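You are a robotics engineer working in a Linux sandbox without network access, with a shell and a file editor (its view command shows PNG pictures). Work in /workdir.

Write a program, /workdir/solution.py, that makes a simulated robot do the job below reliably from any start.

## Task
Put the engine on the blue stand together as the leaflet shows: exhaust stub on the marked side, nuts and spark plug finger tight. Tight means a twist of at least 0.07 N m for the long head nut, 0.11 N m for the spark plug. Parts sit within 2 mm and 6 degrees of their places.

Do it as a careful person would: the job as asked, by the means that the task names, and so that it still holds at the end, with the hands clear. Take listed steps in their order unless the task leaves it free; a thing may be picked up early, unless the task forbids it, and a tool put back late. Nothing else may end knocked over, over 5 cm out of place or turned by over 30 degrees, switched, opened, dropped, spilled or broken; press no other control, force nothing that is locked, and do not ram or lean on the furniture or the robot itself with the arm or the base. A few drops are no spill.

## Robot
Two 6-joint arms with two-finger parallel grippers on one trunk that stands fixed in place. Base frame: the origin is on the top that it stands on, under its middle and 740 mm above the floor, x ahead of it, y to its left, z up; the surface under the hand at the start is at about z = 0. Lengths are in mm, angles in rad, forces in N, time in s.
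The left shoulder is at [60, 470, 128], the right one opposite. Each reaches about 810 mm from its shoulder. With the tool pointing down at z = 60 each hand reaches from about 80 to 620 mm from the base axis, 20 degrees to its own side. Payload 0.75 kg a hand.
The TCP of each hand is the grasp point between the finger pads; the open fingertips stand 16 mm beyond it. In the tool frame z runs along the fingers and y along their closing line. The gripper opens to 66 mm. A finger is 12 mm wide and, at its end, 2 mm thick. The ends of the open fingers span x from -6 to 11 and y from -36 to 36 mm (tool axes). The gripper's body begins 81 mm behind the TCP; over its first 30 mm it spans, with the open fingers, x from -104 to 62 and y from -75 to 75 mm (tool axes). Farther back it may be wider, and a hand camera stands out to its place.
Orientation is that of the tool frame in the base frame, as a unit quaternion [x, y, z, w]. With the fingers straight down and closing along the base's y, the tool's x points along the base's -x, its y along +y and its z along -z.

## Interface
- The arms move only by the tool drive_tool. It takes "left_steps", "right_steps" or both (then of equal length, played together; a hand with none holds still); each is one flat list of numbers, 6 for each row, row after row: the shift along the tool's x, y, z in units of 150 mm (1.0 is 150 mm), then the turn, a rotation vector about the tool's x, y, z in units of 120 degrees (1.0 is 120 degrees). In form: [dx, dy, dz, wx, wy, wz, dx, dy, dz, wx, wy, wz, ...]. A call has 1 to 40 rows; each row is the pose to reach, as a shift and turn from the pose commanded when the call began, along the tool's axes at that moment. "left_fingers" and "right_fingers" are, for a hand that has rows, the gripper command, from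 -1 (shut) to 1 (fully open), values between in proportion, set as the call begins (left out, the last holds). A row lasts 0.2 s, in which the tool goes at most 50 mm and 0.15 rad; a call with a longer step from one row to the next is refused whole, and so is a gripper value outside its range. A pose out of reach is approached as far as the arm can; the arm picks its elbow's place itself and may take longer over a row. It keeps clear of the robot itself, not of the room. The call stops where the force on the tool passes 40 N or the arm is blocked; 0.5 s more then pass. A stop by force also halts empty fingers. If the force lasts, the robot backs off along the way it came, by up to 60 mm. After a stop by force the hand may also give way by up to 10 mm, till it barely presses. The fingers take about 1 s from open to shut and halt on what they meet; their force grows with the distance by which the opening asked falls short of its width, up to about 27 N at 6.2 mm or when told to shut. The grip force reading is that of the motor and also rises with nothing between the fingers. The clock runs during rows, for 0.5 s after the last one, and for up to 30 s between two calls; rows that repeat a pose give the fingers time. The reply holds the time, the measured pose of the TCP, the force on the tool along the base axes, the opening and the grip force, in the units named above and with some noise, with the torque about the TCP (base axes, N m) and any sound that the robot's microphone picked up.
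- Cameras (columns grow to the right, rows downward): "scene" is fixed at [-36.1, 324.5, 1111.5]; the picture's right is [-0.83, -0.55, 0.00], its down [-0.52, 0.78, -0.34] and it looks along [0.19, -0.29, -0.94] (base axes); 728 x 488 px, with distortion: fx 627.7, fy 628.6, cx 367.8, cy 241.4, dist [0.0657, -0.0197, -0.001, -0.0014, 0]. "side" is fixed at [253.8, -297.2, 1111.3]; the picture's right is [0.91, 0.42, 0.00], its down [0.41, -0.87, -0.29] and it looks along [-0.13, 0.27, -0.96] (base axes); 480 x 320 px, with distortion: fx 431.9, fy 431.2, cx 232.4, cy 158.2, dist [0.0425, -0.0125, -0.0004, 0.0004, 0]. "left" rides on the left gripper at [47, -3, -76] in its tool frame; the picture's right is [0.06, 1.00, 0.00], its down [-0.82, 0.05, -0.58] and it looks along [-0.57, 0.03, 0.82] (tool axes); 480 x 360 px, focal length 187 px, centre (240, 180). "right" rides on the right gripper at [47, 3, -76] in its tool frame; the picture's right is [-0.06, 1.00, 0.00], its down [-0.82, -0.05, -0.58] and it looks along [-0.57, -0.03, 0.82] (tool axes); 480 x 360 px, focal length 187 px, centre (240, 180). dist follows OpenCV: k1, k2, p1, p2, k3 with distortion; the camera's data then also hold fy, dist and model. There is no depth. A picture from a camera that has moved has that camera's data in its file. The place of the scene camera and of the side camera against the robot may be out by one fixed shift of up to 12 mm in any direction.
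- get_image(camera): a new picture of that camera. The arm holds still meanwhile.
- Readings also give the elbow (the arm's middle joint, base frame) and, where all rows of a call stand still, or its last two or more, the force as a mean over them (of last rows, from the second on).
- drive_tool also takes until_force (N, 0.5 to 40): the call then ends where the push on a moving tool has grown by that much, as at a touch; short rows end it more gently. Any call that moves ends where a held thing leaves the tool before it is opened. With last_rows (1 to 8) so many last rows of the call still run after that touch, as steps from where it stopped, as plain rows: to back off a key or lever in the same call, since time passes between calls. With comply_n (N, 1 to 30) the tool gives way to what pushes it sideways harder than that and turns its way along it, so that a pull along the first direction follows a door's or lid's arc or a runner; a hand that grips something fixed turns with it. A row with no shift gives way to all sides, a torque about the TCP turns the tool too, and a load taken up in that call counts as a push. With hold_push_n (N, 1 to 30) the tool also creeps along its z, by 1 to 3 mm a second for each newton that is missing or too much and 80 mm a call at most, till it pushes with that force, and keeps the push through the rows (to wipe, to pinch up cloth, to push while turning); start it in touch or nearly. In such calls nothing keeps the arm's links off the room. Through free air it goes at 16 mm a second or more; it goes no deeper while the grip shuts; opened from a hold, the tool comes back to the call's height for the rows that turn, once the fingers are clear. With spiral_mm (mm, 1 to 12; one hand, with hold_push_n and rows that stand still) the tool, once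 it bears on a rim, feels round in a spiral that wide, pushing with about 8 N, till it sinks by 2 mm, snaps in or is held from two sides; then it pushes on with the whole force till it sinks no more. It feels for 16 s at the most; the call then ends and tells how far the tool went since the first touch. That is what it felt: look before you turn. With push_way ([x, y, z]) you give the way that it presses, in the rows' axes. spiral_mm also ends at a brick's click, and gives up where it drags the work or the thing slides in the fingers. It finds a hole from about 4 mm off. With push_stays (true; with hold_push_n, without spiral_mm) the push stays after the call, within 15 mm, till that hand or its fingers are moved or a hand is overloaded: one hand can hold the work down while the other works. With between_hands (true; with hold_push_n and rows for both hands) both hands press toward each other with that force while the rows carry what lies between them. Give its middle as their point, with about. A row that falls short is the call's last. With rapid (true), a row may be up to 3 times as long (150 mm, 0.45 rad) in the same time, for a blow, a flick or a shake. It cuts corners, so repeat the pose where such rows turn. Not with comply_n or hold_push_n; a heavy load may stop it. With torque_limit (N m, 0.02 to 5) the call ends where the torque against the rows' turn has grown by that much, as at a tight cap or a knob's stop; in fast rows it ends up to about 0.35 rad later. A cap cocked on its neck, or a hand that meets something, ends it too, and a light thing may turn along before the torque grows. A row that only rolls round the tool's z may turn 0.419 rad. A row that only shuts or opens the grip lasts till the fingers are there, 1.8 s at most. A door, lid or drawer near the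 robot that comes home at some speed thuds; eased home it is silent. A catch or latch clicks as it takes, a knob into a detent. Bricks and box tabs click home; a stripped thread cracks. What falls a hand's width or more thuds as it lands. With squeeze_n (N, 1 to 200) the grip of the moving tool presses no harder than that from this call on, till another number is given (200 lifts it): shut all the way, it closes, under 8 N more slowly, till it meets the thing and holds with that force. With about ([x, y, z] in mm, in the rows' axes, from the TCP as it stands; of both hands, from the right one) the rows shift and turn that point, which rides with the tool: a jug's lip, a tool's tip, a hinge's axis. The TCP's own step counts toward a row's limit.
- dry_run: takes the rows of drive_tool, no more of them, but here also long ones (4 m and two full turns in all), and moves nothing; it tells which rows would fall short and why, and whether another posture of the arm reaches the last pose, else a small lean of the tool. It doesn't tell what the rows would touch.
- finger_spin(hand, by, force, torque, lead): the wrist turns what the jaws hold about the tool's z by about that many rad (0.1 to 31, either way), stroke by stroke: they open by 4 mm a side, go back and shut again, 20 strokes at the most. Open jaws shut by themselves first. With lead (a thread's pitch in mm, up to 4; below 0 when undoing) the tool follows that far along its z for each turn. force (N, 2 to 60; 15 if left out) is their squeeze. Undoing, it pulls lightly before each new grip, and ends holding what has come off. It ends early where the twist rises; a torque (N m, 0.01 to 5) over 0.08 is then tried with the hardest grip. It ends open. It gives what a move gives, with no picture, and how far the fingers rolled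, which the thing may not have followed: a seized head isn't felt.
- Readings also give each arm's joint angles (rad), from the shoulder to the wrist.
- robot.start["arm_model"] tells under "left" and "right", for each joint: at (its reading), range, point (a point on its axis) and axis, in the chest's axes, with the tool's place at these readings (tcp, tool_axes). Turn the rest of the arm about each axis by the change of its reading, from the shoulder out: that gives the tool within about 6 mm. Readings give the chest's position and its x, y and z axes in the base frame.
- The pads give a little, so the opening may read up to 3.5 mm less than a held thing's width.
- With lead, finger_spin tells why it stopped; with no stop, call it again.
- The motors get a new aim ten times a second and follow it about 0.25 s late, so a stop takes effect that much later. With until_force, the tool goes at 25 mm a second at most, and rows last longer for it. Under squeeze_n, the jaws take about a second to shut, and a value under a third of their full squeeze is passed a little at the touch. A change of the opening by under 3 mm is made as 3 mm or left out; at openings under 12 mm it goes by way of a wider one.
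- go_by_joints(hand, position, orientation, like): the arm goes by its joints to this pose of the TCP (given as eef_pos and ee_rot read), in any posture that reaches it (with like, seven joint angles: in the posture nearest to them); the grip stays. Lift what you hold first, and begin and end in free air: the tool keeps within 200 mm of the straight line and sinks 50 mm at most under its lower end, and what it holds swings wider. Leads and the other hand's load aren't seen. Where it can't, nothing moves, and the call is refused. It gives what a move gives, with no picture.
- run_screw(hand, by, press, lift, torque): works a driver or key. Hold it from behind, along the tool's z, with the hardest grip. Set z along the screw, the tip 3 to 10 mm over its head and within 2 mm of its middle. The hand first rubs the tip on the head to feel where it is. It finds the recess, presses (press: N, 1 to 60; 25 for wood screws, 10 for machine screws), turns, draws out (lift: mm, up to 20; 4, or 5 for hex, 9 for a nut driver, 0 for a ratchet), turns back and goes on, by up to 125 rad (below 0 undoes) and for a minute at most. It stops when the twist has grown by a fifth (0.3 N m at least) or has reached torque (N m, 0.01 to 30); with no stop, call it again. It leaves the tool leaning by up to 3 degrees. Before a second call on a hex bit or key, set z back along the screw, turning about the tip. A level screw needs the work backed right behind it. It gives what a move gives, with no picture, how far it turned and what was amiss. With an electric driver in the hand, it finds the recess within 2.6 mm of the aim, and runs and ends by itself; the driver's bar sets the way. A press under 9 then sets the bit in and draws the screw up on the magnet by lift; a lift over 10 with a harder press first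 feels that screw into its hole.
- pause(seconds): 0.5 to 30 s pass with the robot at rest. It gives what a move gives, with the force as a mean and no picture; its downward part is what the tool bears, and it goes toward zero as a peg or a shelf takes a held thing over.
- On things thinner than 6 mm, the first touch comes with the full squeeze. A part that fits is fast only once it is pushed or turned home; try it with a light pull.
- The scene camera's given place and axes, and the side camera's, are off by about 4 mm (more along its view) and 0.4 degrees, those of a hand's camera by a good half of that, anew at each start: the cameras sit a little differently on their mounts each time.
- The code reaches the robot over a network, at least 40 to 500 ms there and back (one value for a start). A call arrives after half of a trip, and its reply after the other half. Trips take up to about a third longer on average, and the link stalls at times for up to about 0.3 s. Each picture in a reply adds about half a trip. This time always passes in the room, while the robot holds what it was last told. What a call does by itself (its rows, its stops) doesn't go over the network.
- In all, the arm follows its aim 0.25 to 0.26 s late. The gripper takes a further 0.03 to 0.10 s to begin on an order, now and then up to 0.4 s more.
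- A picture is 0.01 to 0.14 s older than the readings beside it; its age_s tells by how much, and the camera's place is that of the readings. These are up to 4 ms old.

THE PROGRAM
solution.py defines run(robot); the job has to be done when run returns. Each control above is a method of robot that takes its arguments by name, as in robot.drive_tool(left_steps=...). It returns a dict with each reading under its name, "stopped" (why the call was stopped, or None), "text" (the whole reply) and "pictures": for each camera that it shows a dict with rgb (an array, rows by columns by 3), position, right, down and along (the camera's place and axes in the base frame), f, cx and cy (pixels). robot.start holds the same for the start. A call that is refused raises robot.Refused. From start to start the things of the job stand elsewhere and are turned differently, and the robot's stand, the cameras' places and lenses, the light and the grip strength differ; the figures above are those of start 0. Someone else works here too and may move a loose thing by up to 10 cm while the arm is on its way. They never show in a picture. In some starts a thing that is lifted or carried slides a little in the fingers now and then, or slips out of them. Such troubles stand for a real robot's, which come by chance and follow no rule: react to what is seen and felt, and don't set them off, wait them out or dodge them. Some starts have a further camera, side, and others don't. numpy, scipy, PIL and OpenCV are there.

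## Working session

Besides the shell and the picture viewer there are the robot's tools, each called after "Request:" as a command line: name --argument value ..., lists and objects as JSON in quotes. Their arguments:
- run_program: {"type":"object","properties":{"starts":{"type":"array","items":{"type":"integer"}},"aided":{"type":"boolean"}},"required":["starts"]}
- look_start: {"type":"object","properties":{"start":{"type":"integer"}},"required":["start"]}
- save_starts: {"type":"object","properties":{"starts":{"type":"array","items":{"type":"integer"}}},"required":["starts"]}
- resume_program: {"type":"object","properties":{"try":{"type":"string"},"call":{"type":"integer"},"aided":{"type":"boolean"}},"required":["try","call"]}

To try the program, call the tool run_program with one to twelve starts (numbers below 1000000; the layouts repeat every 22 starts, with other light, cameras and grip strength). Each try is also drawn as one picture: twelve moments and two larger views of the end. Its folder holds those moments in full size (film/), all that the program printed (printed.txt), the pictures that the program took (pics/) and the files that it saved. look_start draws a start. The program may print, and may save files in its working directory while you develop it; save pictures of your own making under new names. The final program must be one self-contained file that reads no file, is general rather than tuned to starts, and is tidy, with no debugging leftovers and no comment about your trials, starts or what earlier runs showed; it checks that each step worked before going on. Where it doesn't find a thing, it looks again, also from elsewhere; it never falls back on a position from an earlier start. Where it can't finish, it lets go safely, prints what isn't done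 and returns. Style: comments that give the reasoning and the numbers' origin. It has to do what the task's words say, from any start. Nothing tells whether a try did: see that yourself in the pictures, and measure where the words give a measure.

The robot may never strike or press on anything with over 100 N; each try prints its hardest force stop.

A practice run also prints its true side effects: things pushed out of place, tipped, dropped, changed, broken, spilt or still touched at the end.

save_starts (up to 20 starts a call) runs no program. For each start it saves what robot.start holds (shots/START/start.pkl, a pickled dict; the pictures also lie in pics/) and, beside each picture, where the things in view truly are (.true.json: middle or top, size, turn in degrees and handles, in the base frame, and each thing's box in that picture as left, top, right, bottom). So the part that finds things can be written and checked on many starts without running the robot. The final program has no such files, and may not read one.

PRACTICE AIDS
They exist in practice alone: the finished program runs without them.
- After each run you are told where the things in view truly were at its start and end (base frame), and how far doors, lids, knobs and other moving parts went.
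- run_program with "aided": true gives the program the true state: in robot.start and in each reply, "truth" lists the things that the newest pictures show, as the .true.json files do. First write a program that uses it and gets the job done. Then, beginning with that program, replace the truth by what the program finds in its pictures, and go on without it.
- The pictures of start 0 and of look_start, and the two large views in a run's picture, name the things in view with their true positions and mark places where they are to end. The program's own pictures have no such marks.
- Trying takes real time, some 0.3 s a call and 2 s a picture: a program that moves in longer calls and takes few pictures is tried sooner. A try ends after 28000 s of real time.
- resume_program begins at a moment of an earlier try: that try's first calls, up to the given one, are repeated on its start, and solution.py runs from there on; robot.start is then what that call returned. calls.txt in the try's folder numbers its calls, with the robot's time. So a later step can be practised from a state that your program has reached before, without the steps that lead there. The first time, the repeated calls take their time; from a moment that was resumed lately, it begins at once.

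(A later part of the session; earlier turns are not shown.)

```bash
cd /workdir; sed -n 44,80p src/72_blots.py; cat src/25_parts.py
```

```text
        return [*(miss for blot, some in zip(blots, shown) for miss in blot.misses(moved(step), some)),
                np.array([apply(moved(step), points)[:, 2].min() - level]) / 3]

    for _ in range(rounds):
        groups = misses(np.zeros(6))
        miss = np.concatenate(groups)
        J = np.stack([np.concatenate(misses(step)) - miss for step in np.diag(steps)], 1)
        weight = np.concatenate([1 / len(group) / (1 + (group / (2 * grain)) ** 2) for group in groups if len(group)])
        # The damping keeps what the patches don't tell, such as a dowel's turn about its own axis.
        damping = np.eye(6) * 1e-3 * steps[0] ** 2 * len(groups)
        T = moved(-steps * np.linalg.solve(J.T @ (weight[:, None] * J) + damping, J.T @ (weight * miss)))
    return T, float(np.mean([np.exp(-(group / grain) ** 2).mean() if len(group) else .5 for group in misses(np.zeros(6))[:-1]]))


def reckon(blots):
    """The pose that explains the patches best, with the share that agrees and the share of its edges that show."""
    part = blots[0].part
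    _, middle, radius = body(part)
    # Where the rays cross, or, if they run too much alike, near where they land.
    across = [np.eye(3) - .998 * np.outer(blot.way, blot.way) for blot in blots]
    point = np.linalg.solve(sum(across), sum(A @ blot.spot for A, blot in zip(across, blots)))
    yaws = range(0, 360, 30) if part in RESTING else range(0, 90, 15)
    starts = [upright(*point, yaw) @ rest @ shift(*-middle) for rest in RESTING.get(part, [np.eye(4)]) for yaw in yaws]
    fits = sorted((fit_blots(blots, T, 3) for T in starts), key=lambda fit: -fit[1])
    found = []
    for T, agreed in (fit_blots(blots, T, 7) for T, _ in fits[:20]):
        # Outlines alone can't tell a part's top from its underside.
        root = np.diag(1 / spread(2, 3))
        edges = [blot.view.refine(SHAPES[part], blot.back @ T, blot.back @ T, root, blot.covers)[1] for blot in blots]
        found.append((T, agreed, float(np.mean(edges))))
    return max(found, key=lambda f: 2 * f[1] + f[2])


# ------------------------------------------------------------------ the parts
# All sizes were measured by fitting these outlines to close pictures of the parts.
# Every loose part has its origin in the middle of its underside.

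STUDS = [(24, 24), (-24, -24), (-24, 24), (24, -24)]
DOWEL_STUDS = [(-24, 24), (24, -24)]      # the two with a counterbore (leaflet, step 2)
DECK = 119.                               # height of the crankcase's deck above the bench
STUD_TOP = 102.8                          # above the deck, like all heights on the engine
CYLINDER_HEIGHT, HEAD_HEIGHT = 78., 22.
SPIGOT = 11.                              # the cylinder's collar below its flange sinks into the crankcase
STUB = shift(0, 0, 25) @ turn('x', 90)    # the exhaust stub's axis (z) in the cylinder


def crankcase_shape():
    """Origin in the middle of the deck; x points away from the marked side, y to the flywheel."""
    s = Shape(2.5)
    s.outline(36, 34, 8.2, 0)
    s.block(36, 34, 8.2, -40, 0)
    s.circle(0, 0, 0, 23.5, sign=-1)
    for x, y in STUDS:
        s.rod(x, y, 3.2, 1, 84.2)
        s.rod(x, y, 3.45, 84.2, STUD_TOP - 2, weight=2)
        s.circle(x, y, 84.2, 3.45)
        s.circle(x, y, STUD_TOP, 2.2)
        s.block(2.2, 2.2, 2.2, 84, STUD_TOP, x, y)
    for x, y in DOWEL_STUDS:
        s.circle(x, y, 0, 6.55, sign=-1)
    s.rod(0, 0, 20, 14.8, 50.5)
    s.circle(0, 0, 52.7, 18)
    s.circle(0, 0, 14.8, 20)
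    s.block(18, 18, 18, 15, 52.7)
    s.outline(85, 75, 0, 5 - DECK, x=25, weight=.4)
    s.block(85, 75, 0, -DECK, 5 - DECK, x=25)
    s.block(50, 50, 50, -36, 52, place=shift(0, 0, -60) @ turn('x', 90))
    s.block(45, 45, 45, -70, -40, place=shift(0, 0, -60) @ turn('x', 90))
    s.block(45, 44, 8, -DECK, -35, x=58)
    return s


def trim_shape():
    """What looks like brass on the crankcase: the flywheel and the yellow mark."""
    s = Shape()
    s.block(45, 45, 45, -70, -40, place=shift(0, 0, -60) @ turn('x', 90))
    s.block(1, 24, 0, -18, -6, x=-36)
    return s


def card_shape():
    """A gasket as one solid."""
    s = Shape()
    s.block(32, 32, 8, 0, 1)
    return s


def gasket_shape(bore, hole):
    s = Shape(2)
    s.outline(32, 32, 7.7, .5)
    s.circle(0, 0, .5, bore)
    for x, y in STUDS:
        s.circle(x, y, .5, hole)
    # It hides next to nothing, so it needs no solid, but it mustn't be carried into a stud.
    rim = s.edges[np.hypot(*s.edges[:, :2].T) > 31.9, :3][::2] * (1, 1, 0)
    rim = rim[np.maximum(abs(rim).max(1) - 31.9, np.hypot(*rim[:, :2].T) - 40.5) > 0]
    s.skin = np.linspace(rim, rim * bore / np.linalg.norm(rim, axis=1)[:, None], 3).reshape(-1, 3)
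    return s


def cylinder_shape():
    s = Shape(2)
    top = CYLINDER_HEIGHT
    s.outline(35, 46, 14.5, top)
    s.circle(0, 0, top, 20, sign=-1)
    for x, y in STUDS:
        s.circle(x, y, top, 4.35, sign=-1, weight=2)
        s.circle(x, y, SPIGOT, 4.35, sign=1)
    s.circle(0, 0, 0, 20, sign=1)
    # The fins repeat every 7 mm and would match at the wrong level, so only the flange is drawn below.
    s.block(35, 46, 14.5, 33, top)
    s.outline(33, 33, 8, SPIGOT, weight=.5)
    s.block(33, 33, 8, SPIGOT, SPIGOT + 6)
    s.block(28, 28, 8, SPIGOT, 33)
    s.block(23, 23, 23, 0, SPIGOT)
    s.block(9.5, 9.5, 9.5, 28, 56, place=STUB)
    return s


def stub_shape():
    """The end of the exhaust stub, which stands out from under the cylinder's fins."""
    s = Shape(1.5)
    s.circle(0, 0, 56, 9.5)
    s.rod(0, 0, 9.5, 40, 56)
    return s


def head_shape():
    s = Shape(2)
    top = HEAD_HEIGHT
    for x, y, hole, boss in [(0, 0, 6.95, 12.6)] + [(x, y, 3.95, 8.55) for x, y in STUDS]:
        s.circle(x, y, top, hole, sign=-1, weight=2)
        s.circle(x, y, top, boss, sign=1, weight=2)
        s.circle(x, y, 0, hole, sign=1, weight=2)
        s.block(boss, boss, boss, 8, top, x, y)
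    for k in range(-4, 5):
        half = 35.4 if abs(k) == 4 else 44.8
        s.outline(1.03, half, 0, top - .7, x=8.3 * k, sign=1, weight=.4)
        s.block(1.03, half, 0, 8, top - .7, x=8.3 * k)
    s.outline(35, 46, 14.4, 8.25, weight=.5)
    s.block(35, 46, 14.4, 0, 8.25)
    return s


def add_hexagon(s, flats, z0, z1):
    """A hexagonal prism with two of its flats facing x."""
    a = np.radians(30 + 60 * np.arange(7))
    corners = np.c_[np.cos(a), np.sin(a)] * flats / math.sqrt(3)
    for p, q in zip(corners[:-1], corners[1:]):
        s.line((*p, z1), (*q, z1))
        s.line((*p, z0), (*q, z0))
        s.line((*p, z0), (*p, z1))
    s.hull([(*p, z) for p in corners[:6] for z in (z0, z1)])


def nut_shape():
    s = Shape(1.2, brass=True)
    add_hexagon(s, 11, 0, 19.5)
    s.circle(0, 0, 19.5, 3.4, sign=-1, weight=2)
    return s


def dowel_shape():
    s = Shape(1.2, brass=True)
    s.rod(0, 0, 4.7, 0, 15)
    s.circle(0, 0, 0, 4.7)
    s.circle(0, 0, 15, 4.7)
    s.circle(0, 0, 15, 3.5, sign=-1)
    return s


def washer_shape():
    s = Shape(1.2)
    s.circle(0, 0, 2, 7.05)
    s.circle(0, 0, 2, 3.7)
    s.block(7, 7, 7, .3, 2)
    return s


def plug_shape():
    s = Shape(1.5)
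    s.circle(0, 0, 2.6, 7)
    s.rod(0, 0, 7, 2.6, 11)
    s.block(9.3, 9.3, 9.3, 12.4, 20.7)
    add_hexagon(s, 20.6, 20.7, 31.3)
    s.circle(0, 0, 31.3, 8.7)
    s.block(6.5, 6.5, 6.5, 31.3, 36)
    s.rod(0, 0, 6.1, 36, 46)
    s.rod(0, 0, 5.5, 46, 59.5)
    s.circle(0, 0, 62.3, 2.4)
    s.rod(0, 0, 2.4, 62.3, 66)
    s.block(2.4, 2.4, 2.4, 66, 72.4)
    s.circle(0, 0, 72.4, 2, weight=2)
    return s


def board_shape():
    """The bare parts board with its washer posts and the plug's socket."""
    s = Shape(3)
    s.outline(102, 80, 0, 12, sign=1)
    s.block(102, 80, 0, 0, 12)
    for x in (-75, -25, 25, 75):
        s.rod(x, -5, 5.5, 12, 21)
    s.rod(60, -55, 13.9, 12, 28.4)
    s.circle(60, -55, 12, 13.9)
    s.circle(60, -55, 28.4, 13.9)
    return s


def rest_shape():
    s = Shape(4)
    s.outline(100, 42, 0, 12, sign=1, weight=.7)
    s.block(100, 42, 0, 0, 12)
    for x, y in itertools.product((-52, 52), (-28, 28)):
        s.block(20, 3, 0, 12, 20.7, x, y)
    return s


def leaflet_shape():
    """A tent of card that faces its own -y."""
    s = Shape(8)
    face = [(-210, -96.5, 0), (210, -96.5, 0), (210, 0, 265), (-210, 0, 265)]
    for k, weight in enumerate((2, 1, .3, 1)):
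        s.line(face[k], face[(k + 1) % 4], sign=1, weight=weight)
    s.hull(face + [(-210, 96.5, 0), (210, 96.5, 0)])
    return s


@functools.lru_cache(maxsize=None)
def gripper_shape(width):
    """In the tool frame. The fingers' edges were fitted to the hand cameras' pictures at many widths."""
    s = Shape(2.5)
    for side in (1, -1):
        def at(points):
            return [(x, side * (y + width / 2), z) for x, y, z in points]
        s.line(*at([(8.9, -.1, 16.1), (.3, -.1, 16)]), sign=-side)
        s.line(*at([(-1.5, 0, 14.4), (-22.6, 5.9, -43.6)]), sign=-side)
        s.line(*at([(8.7, 2.3, 16), (16.2, 18.2, -21)]), sign=side)
        waist = [(-14.4, 3.7, -21), (15.5, 3.7, -21), (16, 17.8, -21), (-14.4, 17.8, -21)]
        s.hull(at([(9.2, 0, 15.8), (-.9, 0, 15.8), (8.4, 1.9, 15.8), (-.9, 1.9, 15.8)] + waist))
        s.hull(at(waist + [(x, y, z) for x, z in ((27, -45), (-24, -50), (22, -81), (-22, -81)) for y in (6.5, 24)]))
    s.block(24, 75, 0, -112, -81)                     # rail
    s.block(32, 32, 0, -230, -112)                    # motor and wrist
    s.hull([(x, y, z) for x, z in ((-24, -115), (-24, -150), (-105, -100), (-105, -125), (-75, -150)) for y in (-23, 23)])  # bracket
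    return s


def camera_shape():
    """The hand camera's housing; apart from the gripper, since it mustn't hide its own view."""
    s = Shape()
    s.hull([(x, y, z) for x, z in ((40, -76), (62, -72), (62, -105), (24, -105), (24, -90)) for y in (-14, 14)])
    return s


@functools.lru_cache(maxsize=None)
def robot_shape():
    """The mast and the arms' feet, in the base frame."""
    s = Shape()
    s.block(48, 48, 48, 0, 60)
    s.block(24, 24, 24, 60, 560)
    for y in (470, -470):
        s.block(105, 105, 70, 0, 25, 60, y)
        s.block(55, 55, 40, 25, 175, 60, y)
    return s


SHAPES = {'crankcase': crankcase_shape(), 'board': board_shape(), 'rest': rest_shape(), 'leaflet': leaflet_shape(),
          'dowel': dowel_shape(), 'base gasket': gasket_shape(24.1, 5.45), 'cylinder': cylinder_shape(),
          'head gasket': gasket_shape(20.5, 4.2), 'head': head_shape(), 'washer': washer_shape(),
          'nut': nut_shape(), 'plug': plug_shape(), 'stub': stub_shape()}

# Where the small parts wait on the board and the gaskets on their rest.
ON_BOARD = ([('dowel', upright(x, -55, 12)) for x in (-75, -25)]
            + [('washer', upright(x, -5, 21.2)) for x in (-75, -25, 25, 75)]
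            + [('nut', upright(x, 45, 12)) for x in (-75, -25, 25, 75)]
            + [('plug', upright(60, -55, 16))])
ON_REST = [('base gasket', upright(-52, 0, 21)), ('head gasket', upright(52, 0, 21))]

PAINT = {'dowel': 'brass', 'nut': 'brass', 'base gasket': 'green', 'head gasket': 'copper',
         'cylinder': 'grey', 'head': 'grey', 'washer': 'grey', 'plug': 'grey'}
# The ways in which each part can come to rest on a level, upright first; gaskets and washers only lie flat.
LYING, FLIPPED = turn('y', 90), turn('y', 180)
RESTING = {'dowel': [np.eye(4), LYING], 'nut': [np.eye(4), LYING], 'plug': [LYING @ turn('z', 30)],
           'cylinder': [np.eye(4), LYING, turn('y', -90), turn('x', -90), turn('x', 90), FLIPPED],
           'head': [np.eye(4), LYING, turn('x', 90), FLIPPED]}


@functools.lru_cache(maxsize=None)
def body(part):
    """Points all through a part, their middle, and the part's radius."""
    shape = SHAPES[part]
    points, low, high = shape.skin, shape.skin.min(0), shape.skin.max(0)
    if shape.solids:
        grid = np.array(list(itertools.product(*np.linspace(low, high, 10).T)))
        points = np.array([point for point in grid if distance([point], stacked(shape.solids)) < .4])
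    return points, (low + high) / 2, float(np.linalg.norm(high - low) / 2)
```

```bash
cd /workdir; cat src/30_view.py src/50_world.py
```

```text
# ------------------------------------------------------------------ pictures

# Hues (see View.hues) as measured in pictures: the bench's, and from there those of the paints and metals.
# Board and rest differ from the bench by 0.06 at most.
WOOD = (.22, .19)
PAINTS = {'wood': (0, 0), 'grey': (-.21, -.17), 'brass': (-.05, .35), 'green': (-.6, .05), 'copper': (.24, .23), 'blue': (-.6, -.55)}


def sample(image, uv):
    uv = uv.astype(np.float32)
    return cv2.remap(image, uv[..., 0], uv[..., 1], cv2.INTER_LINEAR, borderMode=cv2.BORDER_REPLICATE)


class View:
    """One picture, and the fitting of shapes to its edges."""

    def __init__(self, picture):
        self.rgb = picture['rgb']
        self.focal = np.array([picture['f'], picture.get('fy', picture['f'])], float)
        self.centre = np.array([picture['cx'], picture['cy']], float) - .5
        self.dist = np.array(picture.get('dist', np.zeros(5)), float)
        axes = np.array([picture[k] for k in ('right', 'down', 'along')], float).T
        self.place = pose(picture['position'], Rotation.from_matrix(axes).as_matrix())
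        # Dividing by the picture's mean level makes the edge thresholds hold in any light.
        self.image = cv2.GaussianBlur(self.rgb.astype(np.float32), (0, 0), .6)
        self.image *= 100 / max(30., float(np.mean(self.image)))
        self.size, self.far = np.array(self.rgb.shape[1::-1]), {}

    def hues(self):
        """The logarithms of red over green and of green over blue, which shade doesn't change."""
        level = np.log(cv2.GaussianBlur(self.rgb.astype(np.float32), (0, 0), .8) + 8)
        return level[..., 0] - level[..., 1], level[..., 1] - level[..., 2]

    def brass(self):
        """1 on brass and right beside it, 0 elsewhere. This measure reads 0.45 on nuts and dowels, 0.13 on the wood."""
        red, yellow = self.hues
        return cv2.dilate(np.clip((yellow - .5 * abs(red) - .13) / .11, 0, 1), np.ones((5, 5)))

    def paints(self):
        """For each paint, the pixels that are nearest to it in hue. The wood in the picture tells the colour cast."""
        hues = np.dstack(self.hues)
        wood = np.median(np.vstack([WOOD, hues[np.linalg.norm(hues - WOOD, axis=2) < .12]]), 0)
        nearest = np.linalg.norm(hues[:, :, None] - wood - list(PAINTS.values()), axis=3).argmin(2)
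        return {paint: nearest == k for k, paint in enumerate(PAINTS)}

    def unpainted(self, paint):
        """How many pixels each one lies from the nearest of that paint."""
        if paint not in self.far:
            self.far[paint] = cv2.distanceTransform((~self.paints[paint]).astype(np.uint8), cv2.DIST_L2, 3)
        return self.far[paint]

    def shown(self, points, covers):
        """Which points (camera frame) the picture should show."""
        uv = self.project(points)
        return (points[:, 2] > 15) & (uv > 0).all(1) & (uv < self.size - 1).all(1) & ~hidden(points, covers, -.5)

    def rays(self, uv):
        """Through these pixels, each 1 mm deep."""
        lens = np.c_[np.vstack([np.diag(self.focal), (0, 0)]), (*self.centre, 1)]
        return np.c_[cv2.undistortPoints(np.array(uv, float)[:, None], lens, self.dist)[:, 0], np.ones(len(uv))]

    def project(self, points):
        xy = points[:, :2] / np.maximum(points[:, 2:], 1.)
        if self.dist.any():
            k1, k2, p1, p2, k3 = self.dist
            x, y = xy.T
            r2 = np.minimum(x * x + y * y, 1.5)
            k = 1 + r2 * (k1 + r2 * (k2 + r2 * k3))
            xy = np.c_[x * k + 2 * p1 * x * y + p2 * (r2 + 2 * x * x),
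                       y * k + p1 * (r2 + 2 * y * y) + 2 * p2 * x * y]
        return xy * self.focal + self.centre

    def sight(self, shape, T, covers=(), border=3):
        """The edge points of a shape at T (camera frame) that should show."""
        e = shape.edges
        P = e[:, :3].copy()
        rods = e[:, 6] != 0
        axis, r = e[rods, 3:6], e[rods, 6:7]
        aside = np.cross(axis, inv(T)[:3, 3] - P[rods])
        far = np.linalg.norm(aside, axis=1, keepdims=True)
        cos = np.minimum(abs(r) / far, 1.)
        P[rods] += (abs(r) * cos * np.cross(aside, axis) + r * np.sqrt(1 - cos ** 2) * aside) / far
        X = apply(T, P)
        uv = self.project(X)
        along = self.project(X + .05 * e[:, 3:6] @ T[:3, :3].T) - uv
        # An edge that runs toward the camera has no direction in the picture.
        length = np.linalg.norm(along, axis=1)
        true_length = length * X[:, 2] / (.05 * self.focal[0])
        keep = (X[:, 2] > 15) & (uv > border).all(1) & (uv < self.size - 1 - border).all(1) & (true_length > .15)
        # Covers are taken a little too large, but what lies right on one still shows.
        nearer = X[keep] * (1 - 2 / X[keep, 2:])
        keep[keep] = ~hidden(X[keep], shape.placed(T)) & ~hidden(nearer, covers, -.7)
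        normal = np.c_[along[keep, 1], -along[keep, 0]] / length[keep, None]
        return P[keep], uv[keep], normal, e[keep, 7], e[keep, 8] * np.minimum(1., true_length[keep])

    def _strength(self, uv, normal, sign, offsets):
        """How sharply the colour changes across each edge, at offsets along its normal."""
        line = uv[:, None] + normal[:, None] * np.r_[offsets[0] - .5, offsets, offsets[-1] + .5][None, :, None]
        side = (normal[:, ::-1] * [-1, 1])[:, None]
        profile = sum(sample(self.image, line + k * side) for k in (-1, 0, 1)) / 3
        step = profile[:, 2:] - profile[:, :-2]
        grey = step.mean(2)
        colour = np.linalg.norm(step - grey[..., None], axis=2)
        grey = np.where(grey * sign[:, None] < 0, 0, grey)
        return np.sqrt(grey ** 2 + 2 * colour ** 2)

    def match(self, uv, normal, sign, reach, brass):
        """Offset of the likeliest edge from each point, and how much it is worth (0 to 1)."""
        offsets = np.arange(-math.ceil(2 * reach) - 1, math.ceil(2 * reach) + 2) / 2
        g = self._strength(uv, normal, sign, offsets)
        mid = g[:, 1:-1]
        peak = (mid >= g[:, :-2]) & (mid > g[:, 2:])
        if brass:
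            peak = peak * sample(self.brass, uv[:, None] + normal[:, None] * offsets[None, 1:-1, None])
        merit = peak * mid / (mid + 12) * np.exp(-(offsets[1:-1] / reach) ** 2)
        k, i = merit.argmax(1) + 1, np.arange(len(g))
        a, b, c = g[i, k - 1], g[i, k], g[i, k + 1]
        offset = offsets[k] + .25 * np.clip((a - c) / np.minimum(a - 2 * b + c, -1e-6), -1, 1)
        return offset, peak[i, k - 1] * b ** 2 / (b ** 2 + 25)

    def refine(self, shape, T, prior, root, covers=(), reaches=(3, 3, 2, 2, 1.5, 1.5)):
        """Fit T to the edges, held near prior.

        root @ untwist(inv(prior) @ T) is the departure in standard deviations.
        Gives the pose, the share of edge points that were found, and the
        information matrix of a twist in the shape's frame.
        """
        share, info = 0., root.T @ root
        for reach in reaches:
            P, uv, normal, sign, weight = self.sight(shape, T, covers)
            if len(P) < 8:
                return T, 0., info
            offset, worth = self.match(uv, normal, sign, reach, shape.brass)
            J = np.stack([((self.project(apply(T @ twist(d), P)) - uv) * normal).sum(1) / 1e-4
                          for d in np.eye(6) * 1e-4], 1)
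            away, step = root @ untwist(inv(prior) @ T), np.zeros(6)
            for _ in range(4):
                miss = offset - J @ step
                # 1 px for each point: neighbours err alike, so they don't average down fully.
                w = weight * worth / (1 + (miss / (.3 * reach)) ** 2) ** 2
                info = J.T @ (w[:, None] * J) + root.T @ root
                step = np.linalg.solve(info, J.T @ (w * offset) - root.T @ away)
            T = T @ twist(step)
            share = float((weight * worth * np.exp(-(miss / .8) ** 2)).sum() / weight.sum())
        return T, share, info

    def slopes(self):
        """For 16 directions, a map (0 to 1) of edges that get brighter that way; then 8 for either way."""
        gx, gy = (cv2.Sobel(self.image, cv2.CV_32F, *d, scale=.125) for d in ((1, 0), (0, 1)))
        mx, my = gx.mean(2), gy.mean(2)
        cx, cy = gx - mx[..., None], gy - my[..., None]
        total = mx ** 2 + my ** 2 + 2 * (cx ** 2 + cy ** 2).sum(2) + 1e-6
        maps = []
        for a in np.arange(16) * math.pi / 8:
            c, s = math.cos(a), math.sin(a)
            part = np.maximum(mx * c + my * s, 0) ** 2 + 2 * ((cx * c + cy * s) ** 2).sum(2)
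            maps.append((part / total) ** 3 * part / (part + 40))
        maps += [np.maximum(maps[k], maps[k + 8]) for k in range(8)]
        # Taking off the local mean keeps busy places from matching everything.
        return [cv2.GaussianBlur(m, (0, 0), .8) - .7 * cv2.GaussianBlur(m, (0, 0), 5) for m in maps]

    def search(self, shape, T, reach, covers=(), most=350):
        """Slide the shape's outline up to reach px over the picture: best score and slide."""
        P, uv, normal, sign, weight = self.sight(shape, T, covers, border=-reach // 2)
        if len(P) < 8:
            return -1., np.zeros(2)
        pick = np.linspace(0, len(P) - 1, min(most, len(P))).astype(int)
        angle = np.round(np.arctan2(normal[:, 1], normal[:, 0]) * 8 / math.pi).astype(int)
        layer = np.where(sign == 0, 16 + angle % 8, (angle + 8 * (sign < 0)) % 16)
        n = 2 * reach + 1
        total = np.zeros((n, n), np.float32)
        for i in pick:
            u, v = np.round(uv[i]).astype(int) - reach
            window = np.s_[max(v, 0):max(v + n, 0), max(u, 0):max(u + n, 0)]
            patch = self.slopes[layer[i]][window] * (self.brass[window] if shape.brass else 1)
            total[max(-v, 0):max(-v, 0) + patch.shape[0], max(-u, 0):max(-u, 0) + patch.shape[1]] += weight[i] * patch
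        v, u = np.unravel_index(total.argmax(), total.shape)
        return float(total[v, u] / weight[pick].sum()), np.array([u - reach, v - reach])

    def find(self, shape, prior, cov, covers):
        """As refine(), but first searching as far as cov lets the shape stray in the picture."""
        root = np.linalg.cholesky(np.linalg.inv(cov)).T
        P, uv = self.sight(shape, prior, covers, border=-30)[:2]
        if len(P) < 8:
            return prior, 0., root.T @ root
        ways = np.linalg.inv(root)
        moves = np.stack([self.project(apply(prior @ twist(way * 1e-3), P)) - uv for way in ways.T], 2) / 1e-3
        stray = math.sqrt((moves ** 2).sum() / len(P) / 2)
        starts = [prior]
        if stray > 1.2:
            # search() covers slides; the three strongest other changes of the outline are tried in steps of 2 px.
            slide = np.linalg.pinv(moves.mean(0))
            warps = (moves - moves.mean(0)) @ (np.eye(6) - slide @ moves.mean(0))
            _, sizes, axes = np.linalg.svd(warps.reshape(-1, 6) / math.sqrt(len(P)), full_matrices=False)
            counts = np.minimum((4, 2, 1), np.round(2.2 * sizes[:3] / 2)).astype(int)
            tries = []
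            for amounts in itertools.product(*(np.arange(-n, n + 1) * 2.2 / (n + .5) for n in counts)):
                step = amounts @ axes[:3]
                score, by = self.search(shape, prior @ twist(ways @ step), int(min(60, 3 + 3 * stray)), covers)
                tries.append((score, step + slide @ by))
            for _, step in sorted(tries, key=lambda t: -t[0])[:4]:
                for _ in range(2):
                    step = step + slide @ self.search(shape, prior @ twist(ways @ step), 5, covers)[1]
                starts.append(prior @ twist(ways @ step))
        reaches = (4, 3, 3, 2, 2, 1.5, 1.5) if stray > 1.2 else (3, 2, 2, 1.5, 1.5)
        fits = [self.refine(shape, T, prior, root, covers, reaches) for T in starts]
        # A fit that lies many standard deviations off has to be that much clearer to count.
        fits = [(T, share - .003 * np.sum((root @ untwist(inv(prior) @ T)) ** 2), info) for T, share, info in fits]
        return max(fits, key=lambda fit: fit[1])

    def on_level(self, place, uv, z):
        """Where the ray through a pixel meets the level z, for the camera at place."""
        ray = place[:3, :3] @ np.r_[(uv - self.centre) / self.focal, 1]
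        return place[:3, 3] + ray * (z - place[2, 3]) / min(ray[2], -1e-3)

    def sweep(self, place, shape, z, yaws, area, covers):
        """The likeliest poses, best first, of a shape that stands on the level z within area (x, y ranges)."""
        back, middle = inv(place), shape.edges[:, :3].mean(0)
        sparse = Shape(brass=shape.brass).join(shape)
        sparse.edges = shape.edges[::1 + len(shape.edges) // 260]
        radius = np.linalg.norm(shape.edges[:, :2] - middle[:2], axis=1).mean()

        def slid(T, reach, covers=()):
            score, by = self.search(sparse, back @ T, reach, covers)
            uv = self.project(apply(back @ T, [middle]))[0]
            return score, pose(self.on_level(place, uv + by, z + middle[2]) - self.on_level(place, uv, z + middle[2])) @ T

        tries = []
        for uv in itertools.product(*(range(0, n + 30, 60) for n in self.size)):
            spot = self.on_level(place, np.array(uv), z + middle[2])
            if all(lo - 50 < v < hi + 50 for v, (lo, hi) in zip(spot, area)):
                # Neighbouring turns differ by about 4 px at the outline.
                step = np.clip(math.degrees(4 * apply(back, spot)[2] / self.focal[0] / radius), 3, 15)
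                for yaw in np.arange(*yaws, step):
                    tries.append((*slid(upright(*spot[:2], z, yaw) @ shift(*-middle[:2]), 32), step))
        found = []
        for _, T, step in sorted(tries, key=lambda t: -t[0])[:14]:
            turns = [T @ shift(*middle) @ turn('z', step * k / 4) @ shift(*-middle) for k in range(-2, 3)]
            T = back @ max((slid(t, 6) for t in turns), key=lambda t: t[0])[1]
            # The whole shape counts, so that a scrap of it in view can't pass for a find.
            T, share, _ = self.refine(shape, T, T, np.diag(1 / spread((10, 10, 3), (.3, .3, 5))), covers)
            seen = len(self.sight(shape, T, covers)[0]) / max(1, len(self.sight(shape, T, border=-10000)[0]))
            found.append((share * min(1., .3 + seen), place @ T))
        return sorted(found, key=lambda f: -f[0])


# ------------------------------------------------------------------ what is where

# The hand cameras in the tool frame: the mean of their given places over many pictures.
MOUNTS = {'left': twist([47.2, -2.8, -75.85, -.4896, -.4626, 1.4591]),
          'right': twist([47.2, 2.8, -75.85, -.4684, -.4975, 1.5748])}
# How far the joints stray from reading + offset (degrees): what a fit of many hand pictures leaves over.
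PLAY = np.array([.06, .08, .08, .15, .15, .15])


def kind(name):
    return name.rstrip(' 0123456789')


class World:
    """One Kalman filter over all that is uncertain, fed with pictures.

    The readings miss the hand by several degrees, but by nearly constant
    offsets of the joints. So the filter holds these offsets, a small play that
    changes as the arm moves, the cameras' mounts, and the pose of each thing
    on what carries it: the bench, another thing or a hand.
    """

    def __init__(self, arms):
        self.arms = arms
        self.parent, self.value, self.slot = {}, {}, {}
        self.cov = np.zeros((0, 0))
        self.last_q = {side: arm.q for side, arm in arms.items()}
        for side in arms:
            self.put(side + ' offset', None, np.zeros(6), [.6, .6, .6, 2.6, 2.6, 2.6])
            self.put(side + ' play', None, np.zeros(6), PLAY)
            self.put(side + ' camera', side, MOUNTS[side], spread((1.2, 1.2, 4), .25))

    def put(self, name, parent, value, sigma):
        """Start an estimate anew."""
        if name not in self.slot:
            self.slot[name] = slice(len(self.cov), len(self.cov) + 6)
            self.cov = np.pad(self.cov, (0, 6))
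        self.parent[name], self.value[name] = parent, value
        self.cov[self.slot[name]] = self.cov[:, self.slot[name]] = 0
        self.loosen(name, sigma)

    def loosen(self, name, sigma):
        ways = sigma if np.ndim(sigma) == 2 else np.diag(sigma)
        self.cov[self.slot[name], self.slot[name]] += ways @ ways.T

    def hand_over(self, name, parent, sigma):
        self.put(name, parent, inv(self.where(parent)) @ self.where(name), sigma)

    def forget(self, name):
        self.parent[name] = None

    def follow(self):
        """The play is renewed within about 15 degrees of a joint's travel."""
        for side, arm in self.arms.items():
            keep, s = math.exp(-.02 - abs(arm.q - self.last_q[side]).max() / 15), self.slot[side + ' play']
            self.value[side + ' play'] = self.value[side + ' play'] * keep
            self.cov[s] *= keep
            self.cov[:, s] *= keep
            self.loosen(side + ' play', PLAY * math.sqrt(1 - keep ** 2))
            self.last_q[side] = arm.q

    def error(self, side):
        return self.value[side + ' offset'] + self.value[side + ' play']

    def where(self, name):
        if name == 'bench':
            return np.eye(4)
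        if name in SIDES:
            return links(name, self.arms[name].q + self.error(name))[1]
        return self.where(self.parent[name]) @ self.value[name]

    def reading_for(self, side, T):
        """What the joints read when the tool truly is at T."""
        return joints(side, T) - self.error(side)

    def chain(self, name):
        if name in SIDES:
            return [name + ' offset', name + ' play']
        return [] if name == 'bench' else [name] + self.chain(self.parent[name])

    def known(self, name):
        return name == 'bench' or name in SIDES or bool(name) and self.known(self.parent.get(name))

    def things(self):
        return [name for name in self.parent if kind(name) in SHAPES and self.known(name)]

    def carried_by(self, name):
        return [n for n, parent in self.parent.items() if parent == name and kind(n) in SHAPES]

    def shape(self, name, others=()):
        """The shape of a thing or gripper in its own frame, joined with some that it carries."""
        own = gripper_shape(self.arms[name].width) if name in SIDES else SHAPES[kind(name)]
        whole = Shape(brass=own.brass).join(own)
        for other in others:
            whole.join(SHAPES[kind(other)], self.value[other])
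        return whole

    def covers(self, camera, skip):
        """The solids that may hide something, in the camera's frame."""
        back = inv(self.where(camera))
        solids = robot_shape().placed(back)
        for name in set(self.things() + list(SIDES)) - set(skip):
            solids += self.shape(name).placed(back @ self.where(name))
        return solids

    def landmarks(self):
        """What is fixed or fitted, and large enough to tell where a hand is."""
        return ['crankcase'] + [name for name in ('cylinder', 'head') if self.parent.get(name) == 'crankcase']

    def height(self, name, points):
        """How far the lowest of some points lies over what is beneath it, the named thing aside."""
        solids, lows = self.covers('bench', [name, *SIDES]), []
        for x, y, z in points:
            # Start 4 mm up, since a point may be believed a little too deep.
            under = depth(np.array([(0, 0, -1.)]), [planes @ shift(x, y, z + 4) for planes in solids])[0]
            lows.append(min(z, under - 4))
        return min(lows)

    def nudge(self, name, step):
        old = self.value[name]
        self.value[name] = old + step if old.ndim == 1 else old @ twist(step)
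        return old

    def expect(self, camera, name):
        """A thing's pose in a camera, and its derivative by the filter's state."""
        T = inv(self.where(camera)) @ self.where(name)
        H = np.zeros((6, len(self.cov)))
        for key in set(self.chain(camera)) ^ set(self.chain(name)):
            for k, step in enumerate(np.eye(6) * 1e-5):
                old = self.nudge(key, step)
                H[:, self.slot[key].start + k] = untwist(inv(T) @ inv(self.where(camera)) @ self.where(name)) / 1e-5
                self.value[key] = old
        return T, H

    def see(self, view, camera, name, others=(), least=.4, jump=None):
        """Look for a thing (as one with others) where it should be, and take in what shows.

        Gives the share of its edges that were found; under least, nothing is taken in.
        jump is the spread of a larger move that the thing may have made.
        """
        shape, covers = self.shape(name, others), self.covers(camera, [name, *others])
        prior, H = self.expect(camera, name)

        def fit():
            # The last term stands for the errors of the shape itself, which more pictures don't remove.
            cov = H @ self.cov @ H.T + np.diag(spread(.1, .1) ** 2)
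            return (*view.find(shape, prior, cov, covers), cov)

        T, share, info, cov = fit()
        if jump is not None and share < .55:
            before = self.cov.copy()
            self.loosen(name, jump)
            # Mere freedom gains up to 0.1 on other things' edges; a true jump gains 0.2 or more.
            if (wide := fit())[1] > max(least + .05, share + .15):
                T, share, info, cov = wide
            else:
                self.cov = before
        if share >= least:
            gain = self.cov @ H.T @ np.linalg.inv(cov)
            step = gain @ untwist(inv(prior) @ T)
            for key, s in self.slot.items():
                self.nudge(key, step[s])
            self.cov -= gain @ (cov - np.linalg.inv(info)) @ gain.T
            self.cov = (self.cov + self.cov.T) / 2
        return share


# The bench stands in a corner of the room, and the robot may stand at its very end: keep 10 mm off the
# nearest that the walls can then be.
RIGHT_WALL, BACK_WALL = -578., 570.


class Room:
    """The room for one arm to move in, as the world is believed to be now."""

    def __init__(self, world, side, width, skip=(), laden=True):
        self.world, self.side = world, side
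        self.hand = camera_shape().join(gripper_shape(width))
        held = world.carried_by(side)
        self.laden = laden and bool(held)
        for name in held if laden else ():
            self.hand.join(SHAPES[kind(name)], world.value[name])
        self.hand_solids = stacked(self.hand.solids)
        scene = Shape().join(robot_shape())
        for name in set(world.things() + list(SIDES)) - {side, *held, *skip}:
            scene.join(world.shape(name), world.where(name))
        self.solids, self.skin = stacked(scene.solids), scene.skin

    def around(self, T):
        """Clearance of the gripper, and what it holds, at the true tool pose T."""
        middle = apply(T, (0, 0, -80))
        solids = self.solids[(self.solids @ np.r_[middle, 1]).max(1) < 200]
        near = self.skin[np.linalg.norm(self.skin - middle, axis=1) < 200]
        own = apply(T, self.hand.skin)
        walls = min(own[:, 2].min(), own[:, 1].min() - RIGHT_WALL, BACK_WALL - own[:, 0].max())
        return min(walls, distance(own, solids), distance(apply(inv(T), near), self.hand_solids))

    def at(self, q):
        """Clearance of the hand, the forearm (30 mm from its axis) and the upper arm's knee at joint readings q."""
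        q = q + self.world.error(self.side)
        elbow, tool = links(self.side, q)
        forearm = apply(elbow, np.linspace((0, 0, 0), (FOREARM, 0, 0), 10))
        knee = apply(elbow @ turn('y', 90 - q[2]), (-60, 0, 0))
        # The knee is 70 mm wide and stands out by 15 mm. A third of the usual margins will do for it.
        corner = knee[1] - 35 * abs(math.cos(math.radians(q[0]))) - 15 * abs(math.sin(math.radians(q[0])))
        return min(self.around(tool), distance(forearm, self.solids) - 30, 3 * (corner - RIGHT_WALL))

    def route(self, a, b, margin=22.):
        """Rows from a to b that keep the margin (near the ends, what can be had there), or None.

        Straight lines in joint angles never pass a limit. Detours lift the arm at shoulder or elbow.
        """
        ends = [(links(self.side, q)[1], self.at(q)) for q in (a, b)]

        def clear(path):
            for q in paced(self.side, path, 14, 5):
                T = links(self.side, q)[1]
                if self.at(q) < min([margin] + [.6 * room - .5 + .1 * gap(T, end)[0] for end, room in ends]):
                    return False
            return True

        def lifted(q, mm):
            up = joints(self.side, shift(0, 0, mm) @ links(self.side, q)[1])
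            return np.clip(up if slack(up) > 0 else q - np.array([0, mm / 8, 0, 0, 0, 0]), LOWEST, HIGHEST)

        def cost(path):
            """The joints' travel and, since a load may slip, the height that it would fall from."""
            travel = np.abs(np.diff(path, axis=0) * (2, 2, 2, 1, 1, 1)).max(1).sum()
            return travel + (np.mean([links(self.side, q)[1][2, 3] for q in paced(self.side, path)]) if self.laden else 0)

        chance = np.random.default_rng(0)
        lifts = (0, 20, 45, 75, 110, 150, 200, 280)
        paths = [[a, b]] + [[a, lifted(a, i), lifted(b, j), b] for i in lifts for j in lifts]
        for _ in range(150):
            up, down = lifted(a, chance.uniform(0, 150)), lifted(b, chance.uniform(0, 150))
            between = (up + down) / 2 + chance.normal((-10, -10, -10, 0, 0, 0), (15, 15, 15, 15, 15, 40))
            paths.append([a, up, np.clip(between, LOWEST, HIGHEST), down, b])
        paths.sort(key=cost)
        return next((paced(self.side, path) for path in paths if clear(path)), None)
```

```bash
cd /workdir; cat dev/insp.py; cat src/20_shape.py; sed -n 1,90p src/10_geom.py | grep -n "^def \|^[A-Z]"
```

```text
"""insp.py RUN PARTS [show idx...] : replay the logged inspect() events offline"""
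from show import *
import re,glob,time
def events(run,parts):
    for d in sorted(glob.glob('/workdir/runs/%03d_start*'%run)):
        s=d.split('start')[1]; calls=[]
        for l in open(d+'/log.txt'):
            m=re.match(r'   #(\d+) see . crankcase',l)
            if m: calls.append(int(m[1]))
            if l.startswith(('   blot','== mark')) or ' fingers ' in l: calls=[]
            m=re.match(r'   inspect (.*?) \[(.*?)\] (\d)',l)
            if m: name,spot,n=m[1],np.array(m[2].split(),float),int(m[3]); used=calls; calls=[]
            m=re.search(r"^== inspected.*\(\[(.*?)\], 'tilt', (\d+), 'yaw', (.*?), 'z', \[(.*?)\]",l)
            if m and kind(name) in parts and n:
                yield '%d/%s'%(run,s),name,spot,sorted(set(used)),np.array(eval(m[1])),int(m[2]),float(m[3])
def blots_of(run,name,spot,calls):
    out=[]
    for rec in looks(run):
        if rec['call'] in calls and rec['camera'].split()[0] in SIDES:
            last=rec
            W=world_of(rec); W.value,W.parent=rec['after'][0].copy(),dict(rec['after'][1]); W.parent[name]=None; v=view_of(rec); c=rec['camera']; S=Scout.__new__(Scout); S.world=W
            b=min(S.blots(name,c,v),key=lambda b:b.passes(spot),default=None)
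            if b and b.passes(spot)<body(kind(name))[2]+20: b.call=rec['call']; out=[o for o in out if o.call!=b.call]+[b]
    return out
if __name__=='__main__':
    ims=[]
    for i,(run,name,spot,calls,p,tilt,yaw) in enumerate(e for r in sys.argv[1].split(',') for e in events(int(r),sys.argv[2].split(','))):
        if sys.argv[3:] and str(i) not in sys.argv[3:]: continue
        B=blots_of(run,name,spot,calls); t0=time.time()
        if not B: print(i,run,name,'no blots',calls); continue
        T,ag,ed=reckon(B)
        print(i,run,name,calls,'n',len(B),'truth',p,tilt,'miss',(apply(T,body(kind(name))[1])-p).round(1),'lean %.0f agreed %.2f edges %.2f %.0fs'%(lean(T),ag,ed,time.time()-t0),flush=True)
        if sys.argv[3:]:
            for b in B[:3]:
                im=overlay(b.view,[(SHAPES[kind(name)],b.back@T,b.covers)],box=(80,0,400,240),sc=1.5,label='%d %d'%(i,b.call)); ims.append(im)
            for b in B[:3]:
                m=b.view.paints[PAINT[kind(name)]]; im=(b.view.rgb[...,::-1]*np.where(m,1,.3)[...,None]).astype(np.uint8)
                for u,v in b.pixels: im[v,u]=(0,0,255)
                ims.append(cv2.resize(im[:240,80:400],None,fx=1.5,fy=1.5))
    if ims: montage(ims,3)


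# ------------------------------------------------------------------ shapes

class Shape:
    """A thing as its visible edges, a few convex solids, and points on their skin.

    An edge point has a place, a direction and a sign: +1 where the picture is
    brighter to the left of the direction (seen from above), -1 where darker,
    0 where that depends on the light. The side of a rod is given by
    the rod's axis and a signed radius, since it moves with the viewpoint.
    """

    def __init__(self, pitch=2.5, brass=False):
        self.pitch, self.brass = pitch, brass
        self.edges = np.zeros((0, 9))
        self.solids = []
        self.skin = np.zeros((0, 3))

    def _add(self, P, D, radius=0., sign=0, weight=1.):
        D = np.broadcast_to(D, P.shape)
        rest = np.tile([radius, sign, weight], (len(P), 1))
        self.edges = np.vstack([self.edges, np.c_[P, D / np.linalg.norm(D, axis=1)[:, None], rest]])

    def _steps(self, length, least=2):
        n = max(least, int(round(length / self.pitch)))
        return (np.arange(n) + .5) / n

    def line(self, a, b, **kind):
        a, b = np.array(a, float), np.array(b, float)
        self._add(a + np.outer(self._steps(np.linalg.norm(b - a)), b - a), b - a, **kind)

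    def circle(self, x, y, z, r, start=0, end=360, **kind):
        span = math.radians(end - start)
        a = math.radians(start) + span * self._steps(span * r, int(span * 2.6))
        self._add(np.c_[x + r * np.cos(a), y + r * np.sin(a), z + 0 * a],
                  np.c_[-np.sin(a), np.cos(a), 0 * a], **kind)

    def outline(self, hx, hy, r, z, x=0., y=0., **kind):
        """A level rectangle of half sizes hx, hy with corners of radius r."""
        for k, (sx, sy) in enumerate(((1, 1), (-1, 1), (-1, -1), (1, -1))):
            if r > 0:
                self.circle(x + sx * (hx - r), y + sy * (hy - r), z, r, 90 * k, 90 * k + 90, **kind)
        for s in (1, -1):
            self.line((x + s * hx, y - s * (hy - r), z), (x + s * hx, y + s * (hy - r), z), **kind)
            self.line((x + s * (hx - r), y + s * hy, z), (x - s * (hx - r), y + s * hy, z), **kind)

    def rod(self, x, y, r, z0, z1, solid=True, **kind):
        for s in (1, -1):
            self.line((x, y, z0), (x, y, z1), radius=s * r, **kind)
        if solid:
            self.block(r, r, r, z0, z1, x, y)

    def block(self, hx, hy, r, z0, z1, x=0., y=0., place=np.eye(4)):
        """A solid with the plan of outline(), as planes n.p + d <= 0."""
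        a = np.radians(np.arange(0, 360, 22.5 if r else 90))
        nx, ny = np.cos(a), np.sin(a)
        reach = abs(nx) * (hx - r) + abs(ny) * (hy - r) + r * .985 + nx * x + ny * y
        planes = np.vstack([np.c_[nx, ny, 0 * a, -reach], [0, 0, 1, -z1], [0, 0, -1, z0]])
        self.solids.append(planes @ inv(place))
        corners = [(x + sx * (hx - r) + r * c, y + sy * (hy - r) + r * s)
                   for sx, sy in ((1, 1), (-1, 1), (-1, -1), (1, -1)) for c, s in ((sx, 0), (0, sy))]
        posts = [np.linspace((*c, z0), (*c, z1), 2 + int((z1 - z0) / 15)) for c in set(corners)]
        self.skin = np.vstack([self.skin, apply(place, np.vstack(posts))])

    def hull(self, corners):
        """A convex solid from its corners."""
        corners = np.array(corners, float)
        hull = ConvexHull(corners)
        self.solids.append(np.unique(hull.equations.round(4), axis=0))
        seams = {tuple(sorted(face[[k, k - 1]])) for face in hull.simplices for k in range(3)}
        points = [np.linspace(corners[i], corners[j], 2 + int(math.dist(corners[i], corners[j]) / 15)) for i, j in seams]
        self.skin = np.vstack([self.skin, np.unique(np.vstack(points).round(1), axis=0)])

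    def join(self, other, T=np.eye(4)):
        e = other.edges.copy()
        e[:, :3], e[:, 3:6] = apply(T, e[:, :3]), e[:, 3:6] @ T[:3, :3].T
        self.edges = np.vstack([self.edges, e])
        self.solids += other.placed(T)
        self.skin = np.vstack([self.skin, apply(T, other.skin)])
        return self

    def placed(self, T):
        back = inv(T)
        return [planes @ back for planes in self.solids]


def depth(rays, solids, margin=0.):
    """How many times its length each ray from the origin runs till it meets one of the solids, each shrunk by margin."""
    out = np.full(len(rays), np.inf)
    for planes in solids:
        rate, at_eye = rays @ planes[:, :3].T, planes[:, 3] + margin
        cross = -at_eye / np.where(abs(rate) < 1e-9, 1e-9, rate)
        enter = np.where(rate <= -1e-9, cross, 0).max(1)
        leave = np.where(rate > -1e-9, cross, np.inf).min(1)
        out = np.where(enter < np.minimum(leave, out), enter, out)
    return out


def hidden(points, solids, margin=.3):
    """Which points (camera frame) lie behind one of the solids."""
    return depth(points, solids, margin) < 1


def stacked(solids):
    """Solids as one array, filled up with copies of their first planes."""
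    most = max(map(len, solids))
    return np.array([np.vstack([p, np.repeat(p[:1], most - len(p), 0)]) for p in solids], np.float32)


def distance(points, solids):
    """From the nearest point to the nearest of the stacked solids; never overrated, below 0 inside."""
    if not len(points) or not len(solids):
        return math.inf
    return float((solids @ np.c_[points, np.ones(len(points))].T.astype(np.float32)).max(1).min())
17:def pose(p=(0, 0, 0), R=None):
25:def shift(x=0., y=0., z=0.):
29:def turn(axis, degrees):
37:def inv(T):
41:def apply(T, points):
45:def twist(v):
50:def untwist(T):
54:def gap(A, B):
60:def heading(T):
64:def lean(T):
68:def upright(x, y, z=0., yaw=0.):
72:def wrap(angle, period=360.):
76:def spread(mm, degrees):
81:def scatter(sigma, frame):
88:def level_spread(T, mm, degrees):
```

```bash
cd /workdir; cat src/60_hand.py; cat dev/dbg.py | head -70
```

```text
# ------------------------------------------------------------------ a hand and its camera

class Trouble(Exception):
    """Something went wrong that a new attempt may mend."""


class Lost(Trouble):
    """A thing isn't where it was believed to be."""

    def __init__(self, name):
        super().__init__(f'the {kind(name)} is not where it was')
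        self.name = name


class Hand:
    """Moves one arm by true poses, as the world's filter knows them."""

    def __init__(self, world, side):
        self.world, self.side, self.arm = world, side, world.arms[side]
        self.camera, self.home = side + ' camera', self.arm.q
        self.view = View(self.arm.robot.start['pictures'][side])
        world.see(self.view, self.camera, side)

    def tool(self):
        return self.world.where(self.side)

    def reading(self, T):
        return self.world.reading_for(self.side, T)

    def room(self, width=None, **options):
        return Room(self.world, self.side, self.arm.width if width is None else width, **options)

    def snap(self):
        self.world.follow()
        self.view = View(self.arm.robot.get_image(camera=self.side)['pictures'][self.side])
        self.world.see(self.view, self.camera, self.side, least=.6)

    def see(self, name, others=(), **options):
        return self.world.see(self.view, self.camera, name, others, **options)

    def look(self, name, base='crankcase', **options):
        """Take a picture, find the hand's own place by the base in it, and then the thing; gives its share."""
        self.snap()
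        if base not in ('crankcase', 'bench'):
            self.see(base, [other for other in self.world.carried_by(base) if other != name])
        for landmark in self.world.landmarks() if base == 'crankcase' else ():
            if landmark != name:
                self.see(landmark)
        return self.see(name, **options)

    def travel(self, q, **options):
        rows = self.room(**options).route(self.arm.q, q)
        if rows is None:
            raise Trouble(f'no free way for the {self.side} arm')
        if not self.arm.drive(rows):
            raise Trouble(f'the {self.side} arm was stopped: {self.arm.stopped}')

    def go(self, T, **options):
        self.travel(self.reading(T), **options)

    def follow(self, poses, **options):
        rows = np.array([self.reading(T) for T in poses])
        return self.arm.drive(np.clip(rows, LOWEST - .5, HIGHEST + .5), **options)

    def slide(self, T, pace=10., **options):
        """Along a straight line, pace mm a row."""
        start = self.tool()
        step = untwist(inv(start) @ T)
        n = math.ceil(max(np.divide(gap(start, T), (pace, 4.))) + 1e-6)
        return self.follow([start @ twist(step * k / n) for k in range(1, n + 1)], **options)

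    def sink(self, T, heights, **options):
        """Straight down the line over T; the first row puts the tool on that line."""
        return self.follow([shift(0, 0, h) @ T for h in heights], **options)

    def lift(self, mm, **options):
        return self.slide(shift(0, 0, mm) @ self.tool(), **options)

    def back_off(self):
        """Rise until the hand is 25 mm clear of everything, or as far as the arm reaches."""
        room = self.room()
        for mm in range(0, 130, 10):
            q = self.reading(shift(0, 0, mm) @ self.tool())
            if room.at(q) > 25 or slack(self.reading(shift(0, 0, mm + 10) @ self.tool())) < 0:
                break
        if mm:
            self.lift(mm, free=False)

    def away(self):
        return abs(self.arm.q - self.home).max() > 5

    def go_home(self):
        if self.away():
            self.travel(self.home)

    def shows(self, T, name, place, covers):
        """How much of a thing at place the camera would see from the tool pose T (0 to 1)."""
        seen = inv(T @ self.world.value[self.camera]) @ place
        shape = SHAPES[kind(name)]
        return self.view.sight(shape, seen, covers)[4].sum() / shape.edges[:, 8].sum()

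    def viewpoints(self, point, far, margin, tilts=(-45, -30, -15, 0, 15)):
        """Joint readings, nearest first, that put a point into the picture's free upper half, far mm off."""
        room, found = self.room(), []
        ahead = apply(self.world.value[self.camera], np.array([0, -.45, .89]) * far)
        for yaw, tilt in itertools.product(range(0, 360, 20), tilts):
            q = self.reading(upright(*point, yaw) @ turn('y', tilt) @ DOWN @ shift(*-ahead))
            if slack(q) > 2 and room.at(q) > margin:
                found.append(q)
        return sorted(found, key=lambda q: abs(q - self.arm.q).max())

    def views_of(self, name, distances):
        """Merits and joint readings of the views of a thing: the larger and the less hidden, the better."""
        world, place = self.world, self.world.where(name)
        mount, solids = world.value[self.camera], world.covers('bench', [name, *SIDES])
        fingers = gripper_shape(self.arm.width).placed(inv(mount))
        for far in distances:
            for q in self.viewpoints(apply(place, SHAPES[kind(name)].edges[:, :3].mean(0)), far, 20):
                T = links(self.side, q + world.error(self.side))[1]
                shown = self.shows(T, name, place, fingers + [planes @ T @ mount for planes in solids])
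                yield shown * 150 / far - abs(q - self.arm.q).max() / 2000 + .05 * self.away(), q
import pickle,glob,os,sys
def load(*names):
    g={}
    for f in sorted(glob.glob('/workdir/src/*.py')):
        if not names or any(os.path.basename(f).startswith(n) for n in names): exec(compile(open(f).read(),f,'exec'),g)
    return g
import numpy as np,cv2
def overlay(view,items,sc=4,box=None,pad=12,size=None,label=''):
    pts=[view.sight(s,T,c)[1] for s,T,c in items]
    al=np.vstack(pts) if len(pts) and sum(map(len,pts)) else np.array([[150,0],[330,200]])
    if box is None:
        lo,hi=al.min(0)-pad,al.max(0)+pad; c=(lo+hi)/2; h=(hi-lo).max()/2
        box=(c[0]-h,c[1]-h,c[0]+h,c[1]+h)
    if size: sc=size/(box[2]-box[0])
    M=np.array([[sc,0,-box[0]*sc],[0,sc,-box[1]*sc]],float)
    im=cv2.warpAffine(np.ascontiguousarray(view.rgb[:,:,::-1]),M,(int(round((box[2]-box[0])*sc)),int(round((box[3]-box[1])*sc))),flags=cv2.INTER_CUBIC)
    for k,p in enumerate(pts):
        for u in p@M[:,:2].T+M[:,2]: cv2.circle(im,(int(u[0]*16),int(u[1]*16)),14,[(0,0,255),(0,255,0),(255,255,0),(255,0,255)][k%4],-1,cv2.LINE_AA,4)
    cv2.putText(im,str(label),(4,16),0,.5,(0,255,255),1,cv2.LINE_AA)
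    return im
def montage(ims,cols,out='/workdir/v/a.png'):
    ims=list(ims)
    while len(ims)%cols: ims.append(np.zeros_like(ims[0]))
    cv2.imwrite(out,np.vstack([np.hstack(ims[i:i+cols]) for i in range(0,len(ims),cols)]))
```

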